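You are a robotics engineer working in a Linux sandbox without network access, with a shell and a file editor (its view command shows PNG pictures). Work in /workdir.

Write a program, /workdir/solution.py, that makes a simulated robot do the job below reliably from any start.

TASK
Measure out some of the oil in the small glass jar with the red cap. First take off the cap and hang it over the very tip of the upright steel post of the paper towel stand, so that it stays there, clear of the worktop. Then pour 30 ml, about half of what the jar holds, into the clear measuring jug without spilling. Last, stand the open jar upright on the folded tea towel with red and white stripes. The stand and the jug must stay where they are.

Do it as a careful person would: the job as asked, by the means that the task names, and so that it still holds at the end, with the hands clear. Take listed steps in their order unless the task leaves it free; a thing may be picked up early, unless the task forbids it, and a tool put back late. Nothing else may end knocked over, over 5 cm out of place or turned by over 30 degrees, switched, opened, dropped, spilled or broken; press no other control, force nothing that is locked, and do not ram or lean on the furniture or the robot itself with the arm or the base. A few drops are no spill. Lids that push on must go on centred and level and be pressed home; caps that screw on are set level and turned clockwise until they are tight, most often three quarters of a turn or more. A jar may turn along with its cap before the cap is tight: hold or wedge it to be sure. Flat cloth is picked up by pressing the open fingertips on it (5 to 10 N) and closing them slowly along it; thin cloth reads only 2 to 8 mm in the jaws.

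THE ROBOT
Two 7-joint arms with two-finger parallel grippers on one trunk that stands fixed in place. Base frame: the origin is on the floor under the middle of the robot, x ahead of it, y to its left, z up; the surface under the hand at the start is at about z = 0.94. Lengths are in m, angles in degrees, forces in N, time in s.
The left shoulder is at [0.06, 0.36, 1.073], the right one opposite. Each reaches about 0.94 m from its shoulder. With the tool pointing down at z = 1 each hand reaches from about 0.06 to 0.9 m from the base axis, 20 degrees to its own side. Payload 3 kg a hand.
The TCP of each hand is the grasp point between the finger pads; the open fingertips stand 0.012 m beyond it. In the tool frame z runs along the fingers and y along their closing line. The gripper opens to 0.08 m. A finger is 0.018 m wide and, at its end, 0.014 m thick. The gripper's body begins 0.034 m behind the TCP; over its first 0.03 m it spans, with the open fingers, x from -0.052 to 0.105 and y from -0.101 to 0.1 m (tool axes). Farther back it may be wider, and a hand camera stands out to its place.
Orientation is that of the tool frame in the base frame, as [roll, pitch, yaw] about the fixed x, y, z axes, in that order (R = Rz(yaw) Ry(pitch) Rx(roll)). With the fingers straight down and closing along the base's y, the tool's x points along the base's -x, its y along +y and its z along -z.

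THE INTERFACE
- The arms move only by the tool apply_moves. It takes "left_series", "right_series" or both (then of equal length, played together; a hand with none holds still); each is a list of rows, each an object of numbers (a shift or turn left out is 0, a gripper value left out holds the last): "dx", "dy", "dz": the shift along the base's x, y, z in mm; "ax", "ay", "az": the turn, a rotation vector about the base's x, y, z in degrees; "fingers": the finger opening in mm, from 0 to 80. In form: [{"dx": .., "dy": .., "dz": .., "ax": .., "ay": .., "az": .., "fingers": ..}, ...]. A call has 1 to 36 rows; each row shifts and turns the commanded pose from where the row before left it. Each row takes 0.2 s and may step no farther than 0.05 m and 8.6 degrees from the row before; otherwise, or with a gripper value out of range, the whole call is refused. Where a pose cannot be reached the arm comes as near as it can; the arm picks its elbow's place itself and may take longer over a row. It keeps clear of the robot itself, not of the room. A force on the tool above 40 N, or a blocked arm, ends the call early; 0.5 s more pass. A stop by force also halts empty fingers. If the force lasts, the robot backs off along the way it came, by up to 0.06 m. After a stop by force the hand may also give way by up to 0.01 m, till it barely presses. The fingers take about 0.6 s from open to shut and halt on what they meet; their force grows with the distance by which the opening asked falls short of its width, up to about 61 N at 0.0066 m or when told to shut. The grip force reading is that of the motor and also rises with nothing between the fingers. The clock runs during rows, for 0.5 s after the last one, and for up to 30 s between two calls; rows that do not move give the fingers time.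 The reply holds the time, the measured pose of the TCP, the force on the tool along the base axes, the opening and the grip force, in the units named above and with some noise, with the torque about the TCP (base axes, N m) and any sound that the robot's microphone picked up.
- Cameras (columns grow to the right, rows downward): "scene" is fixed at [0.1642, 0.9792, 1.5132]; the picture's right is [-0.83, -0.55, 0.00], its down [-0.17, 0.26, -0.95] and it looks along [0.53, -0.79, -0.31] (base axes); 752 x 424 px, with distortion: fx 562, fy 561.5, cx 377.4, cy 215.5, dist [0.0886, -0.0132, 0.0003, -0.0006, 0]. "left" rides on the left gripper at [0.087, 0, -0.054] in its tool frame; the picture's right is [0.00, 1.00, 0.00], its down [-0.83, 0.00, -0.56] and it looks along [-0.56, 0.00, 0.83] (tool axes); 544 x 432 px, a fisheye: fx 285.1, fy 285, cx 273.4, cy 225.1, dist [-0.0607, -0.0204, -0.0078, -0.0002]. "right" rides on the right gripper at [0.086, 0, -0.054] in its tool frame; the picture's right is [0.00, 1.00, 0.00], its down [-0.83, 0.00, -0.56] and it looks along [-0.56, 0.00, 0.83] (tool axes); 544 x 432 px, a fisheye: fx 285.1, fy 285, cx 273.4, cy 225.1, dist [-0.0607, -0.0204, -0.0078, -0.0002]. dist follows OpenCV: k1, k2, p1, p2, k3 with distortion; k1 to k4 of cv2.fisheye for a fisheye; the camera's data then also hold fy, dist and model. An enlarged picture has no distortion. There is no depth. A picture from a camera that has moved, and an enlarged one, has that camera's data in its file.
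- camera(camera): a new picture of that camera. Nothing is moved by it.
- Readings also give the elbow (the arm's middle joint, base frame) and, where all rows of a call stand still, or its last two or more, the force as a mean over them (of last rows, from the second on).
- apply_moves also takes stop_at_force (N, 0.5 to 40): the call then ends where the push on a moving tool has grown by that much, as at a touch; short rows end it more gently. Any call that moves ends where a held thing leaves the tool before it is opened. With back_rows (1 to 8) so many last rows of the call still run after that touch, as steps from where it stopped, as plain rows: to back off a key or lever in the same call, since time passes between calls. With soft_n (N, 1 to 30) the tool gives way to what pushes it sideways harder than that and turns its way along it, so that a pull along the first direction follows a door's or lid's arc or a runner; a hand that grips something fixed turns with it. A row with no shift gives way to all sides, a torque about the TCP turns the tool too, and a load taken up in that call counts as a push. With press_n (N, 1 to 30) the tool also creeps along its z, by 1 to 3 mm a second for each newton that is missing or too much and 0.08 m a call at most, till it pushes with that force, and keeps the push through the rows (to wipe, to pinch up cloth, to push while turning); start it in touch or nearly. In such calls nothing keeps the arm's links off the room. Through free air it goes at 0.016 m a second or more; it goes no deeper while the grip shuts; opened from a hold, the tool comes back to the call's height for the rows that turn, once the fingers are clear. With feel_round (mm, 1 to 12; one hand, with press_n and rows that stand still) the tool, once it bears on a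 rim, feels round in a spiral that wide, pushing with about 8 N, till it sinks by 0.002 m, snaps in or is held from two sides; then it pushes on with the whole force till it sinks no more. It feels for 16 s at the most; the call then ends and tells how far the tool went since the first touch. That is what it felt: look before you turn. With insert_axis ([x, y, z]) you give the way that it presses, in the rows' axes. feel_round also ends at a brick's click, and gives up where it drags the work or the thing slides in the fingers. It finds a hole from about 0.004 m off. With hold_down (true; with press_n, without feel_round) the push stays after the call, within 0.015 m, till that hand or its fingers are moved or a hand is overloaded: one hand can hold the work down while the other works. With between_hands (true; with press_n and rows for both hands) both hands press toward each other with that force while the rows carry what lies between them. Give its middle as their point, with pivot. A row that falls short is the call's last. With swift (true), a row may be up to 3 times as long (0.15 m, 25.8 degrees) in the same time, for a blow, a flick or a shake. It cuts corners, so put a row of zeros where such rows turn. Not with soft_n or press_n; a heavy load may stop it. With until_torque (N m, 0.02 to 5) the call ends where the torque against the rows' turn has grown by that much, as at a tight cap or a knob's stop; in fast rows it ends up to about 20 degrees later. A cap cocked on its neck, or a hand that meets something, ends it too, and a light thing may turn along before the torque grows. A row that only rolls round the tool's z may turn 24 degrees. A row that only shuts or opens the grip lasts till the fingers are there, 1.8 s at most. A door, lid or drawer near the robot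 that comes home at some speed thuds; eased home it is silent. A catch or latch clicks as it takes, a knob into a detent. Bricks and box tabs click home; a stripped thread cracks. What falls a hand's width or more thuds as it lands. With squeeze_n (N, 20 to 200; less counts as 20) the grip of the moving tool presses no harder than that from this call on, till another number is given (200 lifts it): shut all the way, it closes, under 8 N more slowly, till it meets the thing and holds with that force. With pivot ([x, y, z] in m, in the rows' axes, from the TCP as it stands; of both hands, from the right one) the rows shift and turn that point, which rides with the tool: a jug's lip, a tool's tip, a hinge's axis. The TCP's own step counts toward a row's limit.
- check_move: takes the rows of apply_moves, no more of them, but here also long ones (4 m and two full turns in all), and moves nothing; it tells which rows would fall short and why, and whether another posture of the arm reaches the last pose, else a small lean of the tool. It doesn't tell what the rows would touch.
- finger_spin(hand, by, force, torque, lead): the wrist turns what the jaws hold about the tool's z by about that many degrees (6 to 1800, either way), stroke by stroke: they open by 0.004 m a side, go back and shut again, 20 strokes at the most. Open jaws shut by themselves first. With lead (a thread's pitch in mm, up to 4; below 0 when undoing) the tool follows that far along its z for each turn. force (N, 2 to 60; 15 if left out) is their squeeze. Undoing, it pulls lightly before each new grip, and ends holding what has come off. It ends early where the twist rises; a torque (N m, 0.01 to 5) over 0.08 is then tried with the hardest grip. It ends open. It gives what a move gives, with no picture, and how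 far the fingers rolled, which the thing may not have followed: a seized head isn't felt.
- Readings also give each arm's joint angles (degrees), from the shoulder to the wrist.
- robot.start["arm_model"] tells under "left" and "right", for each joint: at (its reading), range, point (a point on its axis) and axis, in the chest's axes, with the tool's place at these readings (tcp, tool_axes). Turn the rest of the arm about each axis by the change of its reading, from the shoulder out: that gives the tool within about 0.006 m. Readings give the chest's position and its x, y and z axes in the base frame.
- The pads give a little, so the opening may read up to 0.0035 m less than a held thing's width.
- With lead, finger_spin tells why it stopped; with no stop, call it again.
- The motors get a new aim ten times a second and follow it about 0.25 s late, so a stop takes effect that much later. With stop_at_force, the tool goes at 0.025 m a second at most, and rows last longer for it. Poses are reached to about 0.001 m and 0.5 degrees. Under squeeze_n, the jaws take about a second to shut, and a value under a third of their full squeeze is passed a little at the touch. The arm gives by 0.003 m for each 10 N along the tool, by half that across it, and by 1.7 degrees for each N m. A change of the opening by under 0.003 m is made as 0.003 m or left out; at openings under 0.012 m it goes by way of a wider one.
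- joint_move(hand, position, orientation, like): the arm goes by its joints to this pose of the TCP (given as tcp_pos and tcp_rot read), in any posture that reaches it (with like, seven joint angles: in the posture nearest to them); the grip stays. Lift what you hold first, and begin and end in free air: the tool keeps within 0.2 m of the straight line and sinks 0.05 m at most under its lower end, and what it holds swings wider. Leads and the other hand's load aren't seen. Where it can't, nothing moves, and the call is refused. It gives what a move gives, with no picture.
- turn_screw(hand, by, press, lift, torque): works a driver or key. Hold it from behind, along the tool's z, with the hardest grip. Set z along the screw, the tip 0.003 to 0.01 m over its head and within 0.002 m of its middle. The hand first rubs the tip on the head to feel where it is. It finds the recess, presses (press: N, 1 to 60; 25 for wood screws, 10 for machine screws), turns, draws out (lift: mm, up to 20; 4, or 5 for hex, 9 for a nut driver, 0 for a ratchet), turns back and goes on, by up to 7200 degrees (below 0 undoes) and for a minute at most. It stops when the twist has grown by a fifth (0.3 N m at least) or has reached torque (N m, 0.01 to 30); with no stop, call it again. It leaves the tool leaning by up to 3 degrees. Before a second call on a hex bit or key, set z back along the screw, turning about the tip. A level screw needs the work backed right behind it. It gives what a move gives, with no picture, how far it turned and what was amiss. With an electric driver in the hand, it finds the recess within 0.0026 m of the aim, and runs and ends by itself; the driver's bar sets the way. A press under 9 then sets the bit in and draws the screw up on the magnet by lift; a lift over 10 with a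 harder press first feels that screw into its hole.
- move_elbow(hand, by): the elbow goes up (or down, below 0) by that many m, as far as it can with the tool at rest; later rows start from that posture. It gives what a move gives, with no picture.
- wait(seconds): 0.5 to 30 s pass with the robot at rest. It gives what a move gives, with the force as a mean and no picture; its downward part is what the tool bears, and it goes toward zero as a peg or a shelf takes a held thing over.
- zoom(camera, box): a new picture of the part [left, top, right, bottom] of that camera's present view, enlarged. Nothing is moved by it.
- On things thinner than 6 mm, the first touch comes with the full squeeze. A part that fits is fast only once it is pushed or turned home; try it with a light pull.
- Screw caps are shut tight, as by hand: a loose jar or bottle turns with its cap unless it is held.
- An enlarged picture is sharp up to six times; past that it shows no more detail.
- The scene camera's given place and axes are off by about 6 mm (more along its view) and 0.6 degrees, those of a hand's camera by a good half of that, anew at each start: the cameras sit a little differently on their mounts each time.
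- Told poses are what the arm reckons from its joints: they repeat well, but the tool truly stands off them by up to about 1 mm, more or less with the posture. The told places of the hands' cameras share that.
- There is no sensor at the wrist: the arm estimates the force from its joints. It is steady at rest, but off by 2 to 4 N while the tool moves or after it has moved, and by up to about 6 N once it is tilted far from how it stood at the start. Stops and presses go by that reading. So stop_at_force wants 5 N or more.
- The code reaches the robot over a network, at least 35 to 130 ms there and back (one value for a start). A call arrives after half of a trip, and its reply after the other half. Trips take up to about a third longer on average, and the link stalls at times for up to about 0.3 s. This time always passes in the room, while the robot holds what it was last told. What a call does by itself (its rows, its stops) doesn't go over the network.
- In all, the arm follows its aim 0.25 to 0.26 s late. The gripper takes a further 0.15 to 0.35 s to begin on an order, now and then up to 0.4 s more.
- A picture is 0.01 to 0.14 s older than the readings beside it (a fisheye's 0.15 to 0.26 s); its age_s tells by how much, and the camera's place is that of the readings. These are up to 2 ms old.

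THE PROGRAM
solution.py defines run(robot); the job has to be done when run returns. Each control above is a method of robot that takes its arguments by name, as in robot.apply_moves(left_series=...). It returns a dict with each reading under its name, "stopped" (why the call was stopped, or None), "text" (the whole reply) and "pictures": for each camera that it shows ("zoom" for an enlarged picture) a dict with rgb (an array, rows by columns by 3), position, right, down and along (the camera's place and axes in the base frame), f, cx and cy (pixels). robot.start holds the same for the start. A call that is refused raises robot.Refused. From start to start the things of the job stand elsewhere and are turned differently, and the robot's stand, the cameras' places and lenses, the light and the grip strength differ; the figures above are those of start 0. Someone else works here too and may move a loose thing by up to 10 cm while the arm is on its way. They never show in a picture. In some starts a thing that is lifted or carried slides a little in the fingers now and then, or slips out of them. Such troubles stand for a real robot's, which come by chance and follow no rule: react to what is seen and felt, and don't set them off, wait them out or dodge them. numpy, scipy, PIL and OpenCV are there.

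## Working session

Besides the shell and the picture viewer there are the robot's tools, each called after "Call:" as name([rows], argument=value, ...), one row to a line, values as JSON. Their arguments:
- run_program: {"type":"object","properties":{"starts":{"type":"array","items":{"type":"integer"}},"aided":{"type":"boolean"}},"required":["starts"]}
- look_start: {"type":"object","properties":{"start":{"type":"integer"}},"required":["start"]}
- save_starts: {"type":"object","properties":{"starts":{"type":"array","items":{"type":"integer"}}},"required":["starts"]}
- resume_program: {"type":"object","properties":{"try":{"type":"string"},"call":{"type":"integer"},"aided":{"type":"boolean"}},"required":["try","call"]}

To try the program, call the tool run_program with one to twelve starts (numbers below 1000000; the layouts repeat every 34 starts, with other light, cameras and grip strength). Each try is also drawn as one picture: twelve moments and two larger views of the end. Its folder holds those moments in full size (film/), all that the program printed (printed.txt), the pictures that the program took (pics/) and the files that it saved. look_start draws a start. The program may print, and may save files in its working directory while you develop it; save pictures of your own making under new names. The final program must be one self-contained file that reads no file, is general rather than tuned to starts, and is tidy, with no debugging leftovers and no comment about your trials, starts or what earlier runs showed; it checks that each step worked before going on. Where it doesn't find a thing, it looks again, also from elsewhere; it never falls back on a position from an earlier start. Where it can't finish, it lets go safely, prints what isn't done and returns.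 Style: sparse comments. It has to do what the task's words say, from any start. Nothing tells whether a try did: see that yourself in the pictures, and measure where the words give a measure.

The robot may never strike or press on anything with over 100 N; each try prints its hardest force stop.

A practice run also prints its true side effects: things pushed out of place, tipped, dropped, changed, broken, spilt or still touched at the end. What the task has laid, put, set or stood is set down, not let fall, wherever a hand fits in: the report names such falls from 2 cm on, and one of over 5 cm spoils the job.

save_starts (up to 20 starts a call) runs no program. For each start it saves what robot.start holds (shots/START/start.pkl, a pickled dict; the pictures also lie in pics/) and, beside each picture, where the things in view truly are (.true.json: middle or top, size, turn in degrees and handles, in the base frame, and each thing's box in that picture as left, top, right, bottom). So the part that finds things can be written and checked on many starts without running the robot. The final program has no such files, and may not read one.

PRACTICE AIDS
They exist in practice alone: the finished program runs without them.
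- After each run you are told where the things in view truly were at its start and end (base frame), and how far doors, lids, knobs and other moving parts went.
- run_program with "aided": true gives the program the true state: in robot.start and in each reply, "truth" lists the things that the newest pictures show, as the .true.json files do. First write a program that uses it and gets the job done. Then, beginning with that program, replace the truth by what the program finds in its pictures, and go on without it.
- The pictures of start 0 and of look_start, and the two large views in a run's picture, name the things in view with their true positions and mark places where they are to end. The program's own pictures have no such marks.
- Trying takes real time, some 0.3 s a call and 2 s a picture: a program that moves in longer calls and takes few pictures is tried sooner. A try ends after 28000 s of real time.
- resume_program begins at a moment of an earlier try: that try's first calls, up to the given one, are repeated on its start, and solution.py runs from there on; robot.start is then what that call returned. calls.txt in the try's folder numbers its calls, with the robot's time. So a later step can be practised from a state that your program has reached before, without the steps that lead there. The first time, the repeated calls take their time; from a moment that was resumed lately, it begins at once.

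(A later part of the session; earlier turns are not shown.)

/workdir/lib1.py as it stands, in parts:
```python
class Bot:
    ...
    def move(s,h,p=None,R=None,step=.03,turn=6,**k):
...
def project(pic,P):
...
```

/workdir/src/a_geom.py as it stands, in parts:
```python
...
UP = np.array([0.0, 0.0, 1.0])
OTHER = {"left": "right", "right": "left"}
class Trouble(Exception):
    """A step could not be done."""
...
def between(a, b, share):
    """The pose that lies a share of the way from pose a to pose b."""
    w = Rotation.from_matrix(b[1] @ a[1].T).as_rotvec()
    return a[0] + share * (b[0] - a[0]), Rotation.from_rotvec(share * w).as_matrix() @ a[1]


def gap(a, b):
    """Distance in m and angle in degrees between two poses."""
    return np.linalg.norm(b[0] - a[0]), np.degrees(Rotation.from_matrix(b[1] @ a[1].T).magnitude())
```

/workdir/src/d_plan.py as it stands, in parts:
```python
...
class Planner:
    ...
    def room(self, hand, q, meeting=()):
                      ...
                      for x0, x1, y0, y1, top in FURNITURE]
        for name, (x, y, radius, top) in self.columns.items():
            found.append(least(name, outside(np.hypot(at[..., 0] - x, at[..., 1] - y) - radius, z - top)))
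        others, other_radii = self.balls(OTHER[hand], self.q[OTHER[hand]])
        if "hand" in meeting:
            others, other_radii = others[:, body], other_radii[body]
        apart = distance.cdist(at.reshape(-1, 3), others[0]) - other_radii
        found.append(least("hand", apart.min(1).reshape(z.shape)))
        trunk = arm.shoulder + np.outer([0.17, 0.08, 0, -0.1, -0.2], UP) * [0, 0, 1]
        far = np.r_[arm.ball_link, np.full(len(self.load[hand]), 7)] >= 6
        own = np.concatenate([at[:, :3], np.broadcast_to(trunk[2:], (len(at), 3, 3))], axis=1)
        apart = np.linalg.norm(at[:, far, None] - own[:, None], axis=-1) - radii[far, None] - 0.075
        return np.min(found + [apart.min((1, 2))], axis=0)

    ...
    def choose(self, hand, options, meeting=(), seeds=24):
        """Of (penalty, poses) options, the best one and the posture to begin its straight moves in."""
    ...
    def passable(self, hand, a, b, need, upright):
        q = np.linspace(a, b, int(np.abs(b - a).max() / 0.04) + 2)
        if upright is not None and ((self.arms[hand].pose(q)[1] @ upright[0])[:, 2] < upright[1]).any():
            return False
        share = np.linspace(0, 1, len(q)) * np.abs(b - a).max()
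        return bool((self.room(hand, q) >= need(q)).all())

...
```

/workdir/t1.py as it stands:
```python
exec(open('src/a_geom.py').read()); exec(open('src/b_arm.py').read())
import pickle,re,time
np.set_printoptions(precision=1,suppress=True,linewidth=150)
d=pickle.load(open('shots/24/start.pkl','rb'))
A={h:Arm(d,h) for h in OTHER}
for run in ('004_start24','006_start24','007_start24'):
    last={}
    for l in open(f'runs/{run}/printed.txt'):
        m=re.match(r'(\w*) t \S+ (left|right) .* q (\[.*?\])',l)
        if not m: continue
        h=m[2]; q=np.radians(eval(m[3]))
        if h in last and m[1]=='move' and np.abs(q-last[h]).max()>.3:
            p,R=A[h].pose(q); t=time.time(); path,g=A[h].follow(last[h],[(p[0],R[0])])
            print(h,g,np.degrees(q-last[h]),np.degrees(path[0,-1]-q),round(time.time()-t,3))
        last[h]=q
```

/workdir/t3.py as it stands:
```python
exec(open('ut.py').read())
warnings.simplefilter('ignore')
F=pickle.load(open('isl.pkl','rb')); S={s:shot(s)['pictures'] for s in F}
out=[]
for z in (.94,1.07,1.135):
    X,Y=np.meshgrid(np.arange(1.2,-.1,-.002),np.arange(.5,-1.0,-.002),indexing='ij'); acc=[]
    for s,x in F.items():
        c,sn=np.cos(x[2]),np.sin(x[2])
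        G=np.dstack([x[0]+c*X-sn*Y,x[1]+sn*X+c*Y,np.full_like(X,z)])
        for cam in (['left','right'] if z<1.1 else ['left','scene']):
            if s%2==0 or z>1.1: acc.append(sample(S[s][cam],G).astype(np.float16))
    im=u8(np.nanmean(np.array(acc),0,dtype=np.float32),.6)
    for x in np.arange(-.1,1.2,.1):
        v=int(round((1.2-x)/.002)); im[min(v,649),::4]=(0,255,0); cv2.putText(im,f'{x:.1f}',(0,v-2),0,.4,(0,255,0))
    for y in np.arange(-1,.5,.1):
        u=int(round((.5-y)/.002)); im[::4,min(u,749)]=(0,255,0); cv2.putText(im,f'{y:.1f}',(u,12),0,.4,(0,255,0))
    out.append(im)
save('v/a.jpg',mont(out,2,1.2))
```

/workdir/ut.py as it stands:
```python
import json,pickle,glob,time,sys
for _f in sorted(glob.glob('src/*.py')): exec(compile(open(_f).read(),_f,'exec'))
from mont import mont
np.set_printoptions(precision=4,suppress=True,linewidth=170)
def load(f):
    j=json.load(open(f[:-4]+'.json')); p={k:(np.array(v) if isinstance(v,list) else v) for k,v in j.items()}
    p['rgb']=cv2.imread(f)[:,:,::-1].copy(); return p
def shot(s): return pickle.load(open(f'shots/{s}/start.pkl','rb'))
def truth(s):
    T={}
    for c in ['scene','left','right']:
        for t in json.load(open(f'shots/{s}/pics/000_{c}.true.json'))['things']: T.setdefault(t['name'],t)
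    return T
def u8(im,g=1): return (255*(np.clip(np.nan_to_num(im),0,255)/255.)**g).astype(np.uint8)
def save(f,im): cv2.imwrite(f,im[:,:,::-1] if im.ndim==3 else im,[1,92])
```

View /workdir/v/a.jpg

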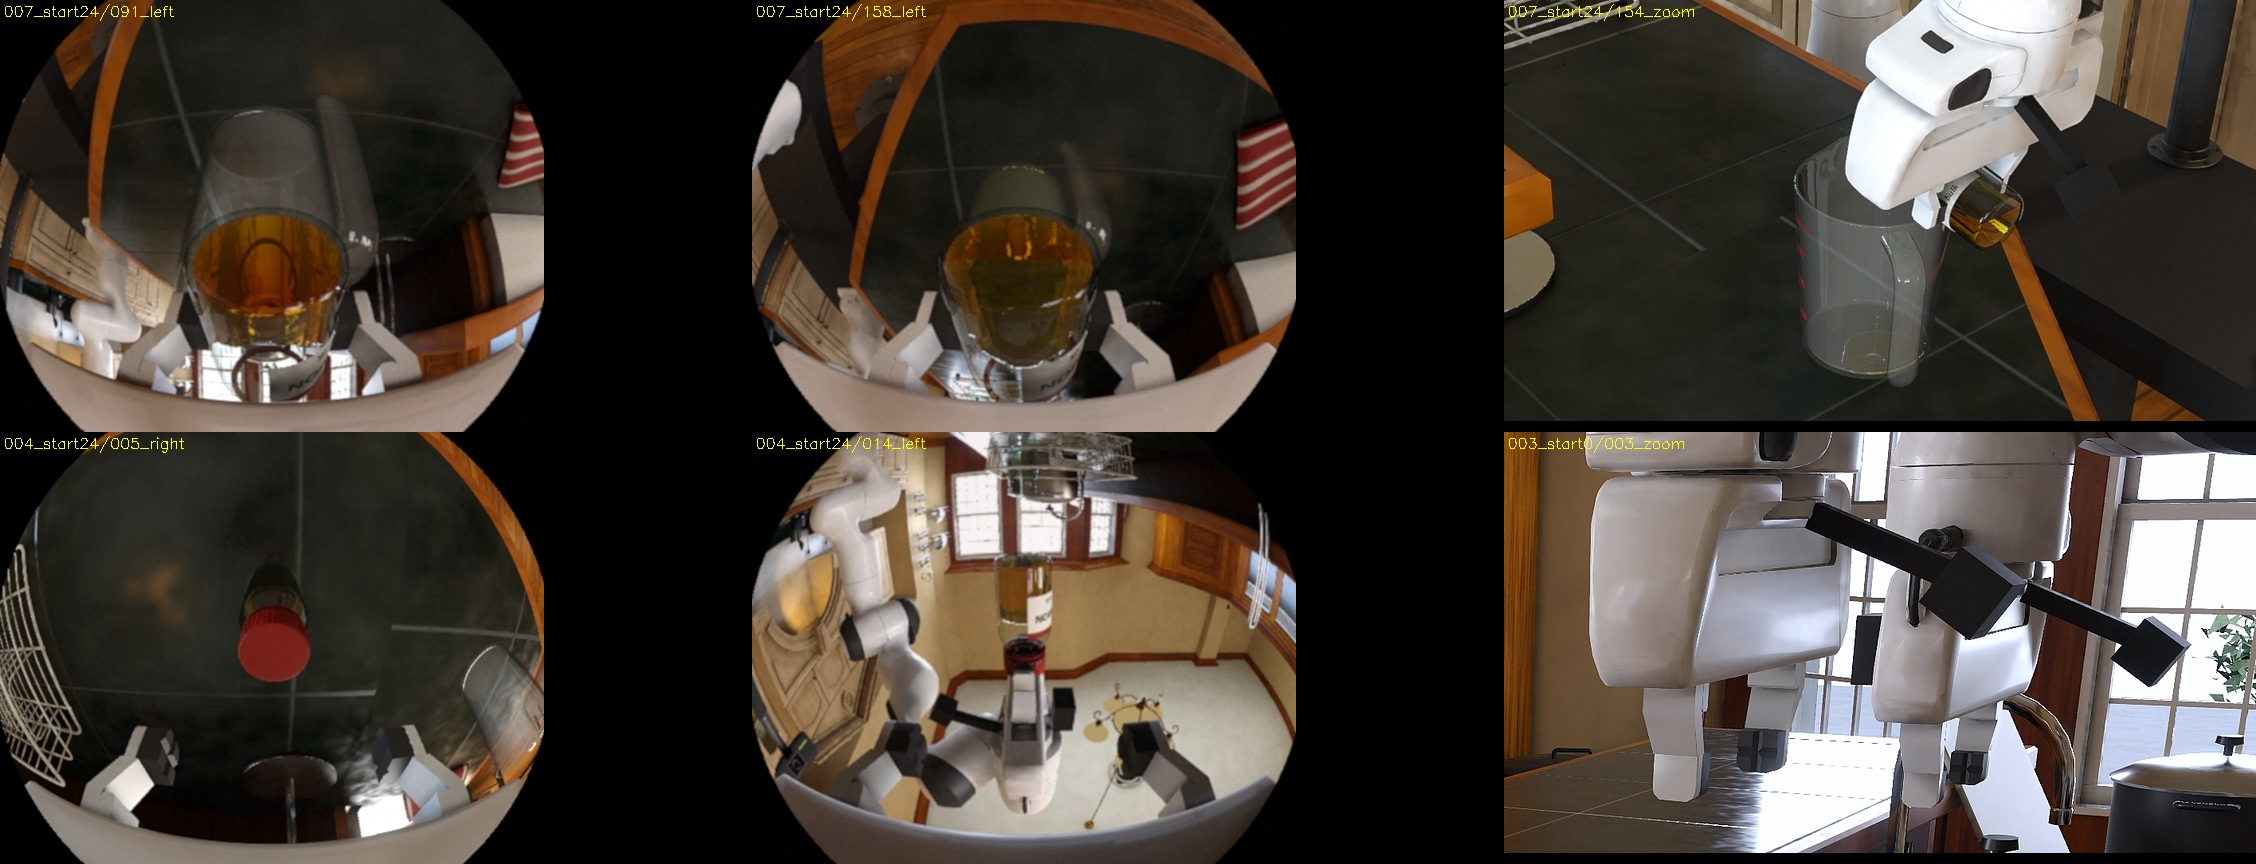

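```bash
cd /workdir; mkdir -p old; mv e[1-5].py t1.py t3.py kin.py lib0.py lib1.py old/
python3 - <<'E'
s=open('src/d_plan.py').read()
s=s.replace('''        share = np.linspace(0, 1, len(q)) * np.abs(b - a).max()
''','')
s=s.replace('''        trunk = arm.shoulder + np.outer([0.17, 0.08, 0, -0.1, -0.2], UP) * [0, 0, 1]
''','''        trunk = arm.shoulder - np.outer([0, 0.1, 0.2], UP)
''').replace("np.broadcast_to(trunk[2:], (len(at), 3, 3))","np.broadcast_to(trunk, (len(at), 3, 3))")
open('src/d_plan.py','w').write(s)
E
cat > src/e_rig.py <<'E'
# ---------------------------------------------------------------- driving

ROW_KEYS = ("dx", "dy", "dz", "ax", "ay", "az")


class Rig(Planner):
    """The robot itself, with the poses it was last told."""

    def __init__(self, robot):
        super().__init__(robot.start)
        self.robot, self.reading, self.at_rest = robot, robot.start, True
        self.told = {hand: self.pose(hand) for hand in OTHER}
        self.upright = {hand: None for hand in OTHER}
        self.lens = {hand: robot.start["pictures"][hand] for hand in OTHER}
        self.lens_pose = dict(self.told)
        self.lens_shift = {hand: np.zeros(3) for hand in OTHER}

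    def call(self, name, **arguments):
        try:
            reply = getattr(self.robot, name)(**arguments)
        except self.robot.Refused as refusal:
            raise Trouble(f"{name} was refused: {refusal}")
        if "left_tcp_pos" in reply:
            self.reading = reply
            self.q = {hand: np.radians(reply[hand + "_joint angles"]) for hand in OTHER}
        self.at_rest = name in ("wait", "camera", "zoom")
        return reply

    def pose(self, hand):
        angles = self.reading[hand + "_tcp_rot"]
        return np.array(self.reading[hand + "_tcp_pos"]), Rotation.from_euler("xyz", angles, True).as_matrix()

    def width(self, hand):
        return self.reading[hand + "_grip_width"]

    def play(self, hand, poses, **options):
        """One row to each pose. Tells why the rows were stopped, if they were."""
        for first in range(0, len(poses), 36):
            rows = []
            for pose in poses[first:first + 36]:
                last, self.told[hand] = self.told[hand], pose
                twist = Rotation.from_matrix(pose[1] @ last[1].T).as_rotvec()
                rows.append(dict(zip(ROW_KEYS, map(float, np.r_[1000 * (pose[0] - last[0]), np.degrees(twist)]))))
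            stopped = self.call("apply_moves", **{hand + "_series": rows}, **options)["stopped"]
            distance, angle = gap(self.told[hand], self.pose(hand))
            if stopped or distance > 0.006 or angle > 4:
                self.told[hand] = self.pose(hand)
                return stopped or "the pose was not reached"
        return None

    def slide(self, hand, pose, step=0.02, swing=6, **options):
        """An eased straight move that must get through."""
        distance, angle = gap(self.told[hand], pose)
        ticks = np.linspace(0, 1, int(1.5 * max(distance / step, angle / swing)) + 2)[1:]
        stopped = self.play(hand, [between(self.told[hand], pose, t * t * (3 - 2 * t)) for t in ticks], **options)
        if stopped:
            raise Trouble(f"the {hand} hand was stopped: {stopped}")

    def feel(self, hand, shift, force, step=0.002):
        """A slow straight move. Tells whether it met that force."""
        place, axes = self.told[hand]
        ticks = np.linspace(0, 1, int(np.linalg.norm(shift) / step) + 2)[1:]
        return self.play(hand, [(place + t * shift, axes) for t in ticks], stop_at_force=force) is not None

    def grip(self, hand, millimetres, squeeze=200):
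        self.call("apply_moves", **{hand + "_series": [{"fingers": millimetres}, {}, {}, {}]}, squeeze_n=squeeze)
        return self.width(hand)

    def travel(self, hand, goal):
        """Go to a posture by short moves of the joints."""
        route = self.route(hand, goal, self.upright[hand])
        if route is None:
            raise Trouble(f"no free way for the {hand} arm")
        for last, via in zip([self.q[hand]] + route, route):
            for q in np.linspace(last, via, int(np.abs(via - last).max() / 0.9) + 2)[1:]:
                place, axes = (x[0] for x in self.arms[hand].pose(q))
                with warnings.catch_warnings():
                    warnings.simplefilter("ignore")
                    angles = Rotation.from_matrix(axes).as_euler("xyz", degrees=True)
                stopped = self.call("joint_move", hand=hand, position=place.tolist(), orientation=angles.tolist(),
                                    like=np.degrees(q).tolist())["stopped"]
                self.told[hand] = self.pose(hand) if stopped else (place, axes)
                if stopped:
                    raise Trouble(f"the {hand} arm was stopped: {stopped}")

    def reach(self, hand, options, meeting=()):
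        """Go to the first pose of the best (penalty, poses) option and return its poses."""
        best = self.choose(hand, options, meeting) or self.choose(hand, options, meeting, seeds=90)
        if best is None:
            raise Trouble(f"the {hand} hand cannot reach its work")
        poses = options[best[1]][1]
        self.travel(hand, best[2])
        if gap(self.told[hand], poses[0])[0] > 0.001:
            self.slide(hand, poses[0])
        return poses

    def view(self, hand):
        """The hand camera as it stands now, with the pixels of its first picture."""
        (place, axes), (first_place, first_axes) = self.pose(hand), self.lens_pose[hand]
        view = dict(self.lens[hand])
        for key in ("right", "down", "along"):
            view[key] = axes @ first_axes.T @ view[key]
        view["position"] = place + axes @ first_axes.T @ (view["position"] - first_place)
        return view

    def look(self, hand, at=None, size=0.0):
        """A picture from a hand, enlarged to show a ball of that size if one is given."""
        if not self.at_rest:
            self.call("wait", seconds=0.5)
        if at is None:
            picture = self.call("camera", camera=hand)["pictures"][hand]
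        else:
            view = self.view(hand)
            height, width = view["rgb"].shape[:2]
            half = np.clip(view["f"] * size / 2 / np.linalg.norm(at - view["position"]), 45, height / 2 - 1)
            u, v = np.clip(project(view, at), half, [width - half, height - half])
            box = [int(u - half), int(v - half), int(u + half), int(v + half)]
            picture = self.call("zoom", camera=hand, box=box)["pictures"]["zoom"]
        picture = dict(picture)
        picture["position"] = picture["position"] + self.pose(hand)[1] @ self.lens_shift[hand]
        return picture
E
python3 - <<'E'
exec(open('/workdir/ut.py').read())
d=shot(0); print({k:type(v) for k,v in d['pictures']['left'].items()}); print(d.keys())
E
grep -n "finger_spin" -A3 runs/004_start24/printed.txt | head; tail -c 1500 runs/004_start24/printed.txt; cat old/e2.py | tail -22; cat old/e4.py
```

```text
{'position': <class 'numpy.ndarray'>, 'right': <class 'numpy.ndarray'>, 'down': <class 'numpy.ndarray'>, 'along': <class 'numpy.ndarray'>, 'f': <class 'float'>, 'cx': <class 'float'>, 'cy': <class 'float'>, 'fy': <class 'float'>, 'dist': <class 'numpy.ndarray'>, 'model': <class 'str'>, 'age_s': <class 'float'>, 'rgb': <class 'numpy.ndarray'>}
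dict_keys(['stopped', 'text', 'time_s', 'left_tcp_pos', 'left_tcp_rot', 'left_contact_force', 'left_ft_torque', 'left_grip_width', 'left_finger_force', 'left_joint angles', 'left_elbow', 'right_tcp_pos', 'right_tcp_rot', 'right_contact_force', 'right_ft_torque', 'right_grip_width', 'right_finger_force', 'right_joint angles', 'right_elbow', 'chest position', 'chest axes', 'pictures', 'arm_model'])
 [179.8, 0.0, -60.5] F [2.5, -0.3, 5.0] T [-0.42, 0.04, -0.09] w 0.0379 67.8 q [31.1, -4.2, 11.0, 93.8, 0.8, 90.5, -77.5] stop None
    {'name': 'spice jar', 'centre': [0.45, 0.0, 1.221], 'size': [0.046, 0.046, 0.103], 'yaw': 104.0, 'tilt': 1, 'foot_top_z': [1.169, 1.273]}
    {'name': 'lid', 'centre': [0.449, 0.0, 1.268], 'size': [0.039, 0.039, 0.018], 'yaw': -144.0, 'tilt': 1, 'foot_top_z': [1.259, 1.278]}
time_s: 54.8
left_tcp_pos: [0.4501, 0.0004, 1.2098]
left_tcp_rot: [-171.1, 89.7, 99.0]
left_contact_force: [-1.3, -0.1, -1.8]
left_ft_torque: [-0.36, -0.4, 0.61]
left_grip_width: 0.0442
left_finger_force: 62.0
left_joint angles: [41.0, -17.8, -13.8, 139.7, 102.3, 64.3, -126.1]
left_elbow: [0.0581, 0.388, 1.3982]
right_tcp_pos: [0.4507, -0.0002, 1.2796]
right_tcp_rot: [179.4, -0.2, 49.7]
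right_contact_force: [0.5, -1.3, 0.6]
right_ft_torque: [0.07, -0.08, 0.02]
right_grip_width: 0.0384
right_finger_force: 26.9
right_joint angles: [31.6, -4.0, 10.7, 92.5, 0.2, 91.2, -187.4]
right_elbow: [0.1019, -0.3159, 1.3941]
chest position: [-0.0, -0.0001, 1.0729]
chest axes: [[1.0, 0.0, 0.0], [0.0, 1.0, 0.0], [0.0, 0.0, 1.0]]
fingers rolled: -290.0
strokes: 3
stopped: it has come off its thread and is still held
    {'name': 'spice jar', 'centre': [0.45, 0.0, 1.223], 'size': [0.046, 0.046, 0.103], 'yaw': 104.0, 'tilt': 0, 'foot_top_z': [1.171, 1.274]}
    {'name': 'lid', 'centre': [0.45, 0.0, 1.277], 'size': [0.039, 0.039, 0.018], 'yaw': 147.0, 'tilt': 1, 'foot_top_z': [1.268, 1.287]}
    b.call('camera',camera='right')
    b.move('right',[jar[0],jar[1],1.041],R)
    b.call('camera',camera='right')
    b.grip('right',0)
    zoom_at(b,'scene',jar+[0,0,.03],40)
    b.move('right',[jar[0],jar[1],1.27],R)
    b.move('right',[.45,0,1.27],R)
    tr(b)
    b.call('camera',camera='left')
    b.call('zoom',camera='left',box=[170,150,370,400])
    b.move('left',[.45,0,1.27-.101+.04])
    b.grip('left',0)
    b.call('camera',camera='left')
    zoom_at(b,'scene',[.45,0,1.25],70)
    tr(b)
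    for k in range(8):
        R=rotv([0,0,np.radians(15)])@R
        b.move('right',None,R,turn=5)
    tr(b)
    r=b.call('finger_spin',hand='right',by=-720,lead=-3,force=30); print(r['text'])
    tr(b)
    zoom_at(b,'scene',[.45,0,1.25],70)
def run(robot):
    b=Bot(robot)
    p,R=b.pose('right')
    b.move('right',p+[0,0,.02])
    tr(b)
    b.call('camera',camera='right')
    b.move('right',p+[0,0,-.015],stop_at_force=5,step=.002)
    tr(b)
    b.grip('right',70)
    tr(b)
    b.move('right',p+[0,0,.03])
    b.move('right',None,tool_R(150,90),turn=8)
    b.move('right',None,tool_R(70,90),turn=8)
    b.move('right',None,tool_R(70,35))
    c=np.array(b.truth['lid']['centre'])
    b.move('right',c+[0,0,.002])
    b.grip('right',0,squeeze_n=30)
    b.call('camera',camera='right')
    zoom_at(b,'scene',c,50)
    b.move('right',c+[0,0,.04],step=.005)
    tr(b)
    b.move('right',[.55,-.15,1.33],tool_R(23,35))
    st=np.array(b.truth['paper towel stand']['centre'])
    b.move('right',[st[0],st[1],1.29],tool_R(23,35))
    b.call('camera',camera='right')
    b.call('zoom',camera='right',box=[200,200,350,380])
    b.move('right',[st[0],st[1],1.24],stop_at_force=5,step=.002)
    b.call('camera',camera='right')
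    tr(b,'lid','paper towel stand')
    b.grip('right',60)
    tr(b,'lid','paper towel stand')
    p,R=b.pose('right')
    b.move('right',p-.08*R[:,2])
    b.call('camera',camera='right')
    zoom_at(b,'scene',[st[0],st[1],1.25],35)
    tr(b,'lid','paper towel stand')
    b.move('right',[.5,-.25,1.33])
```

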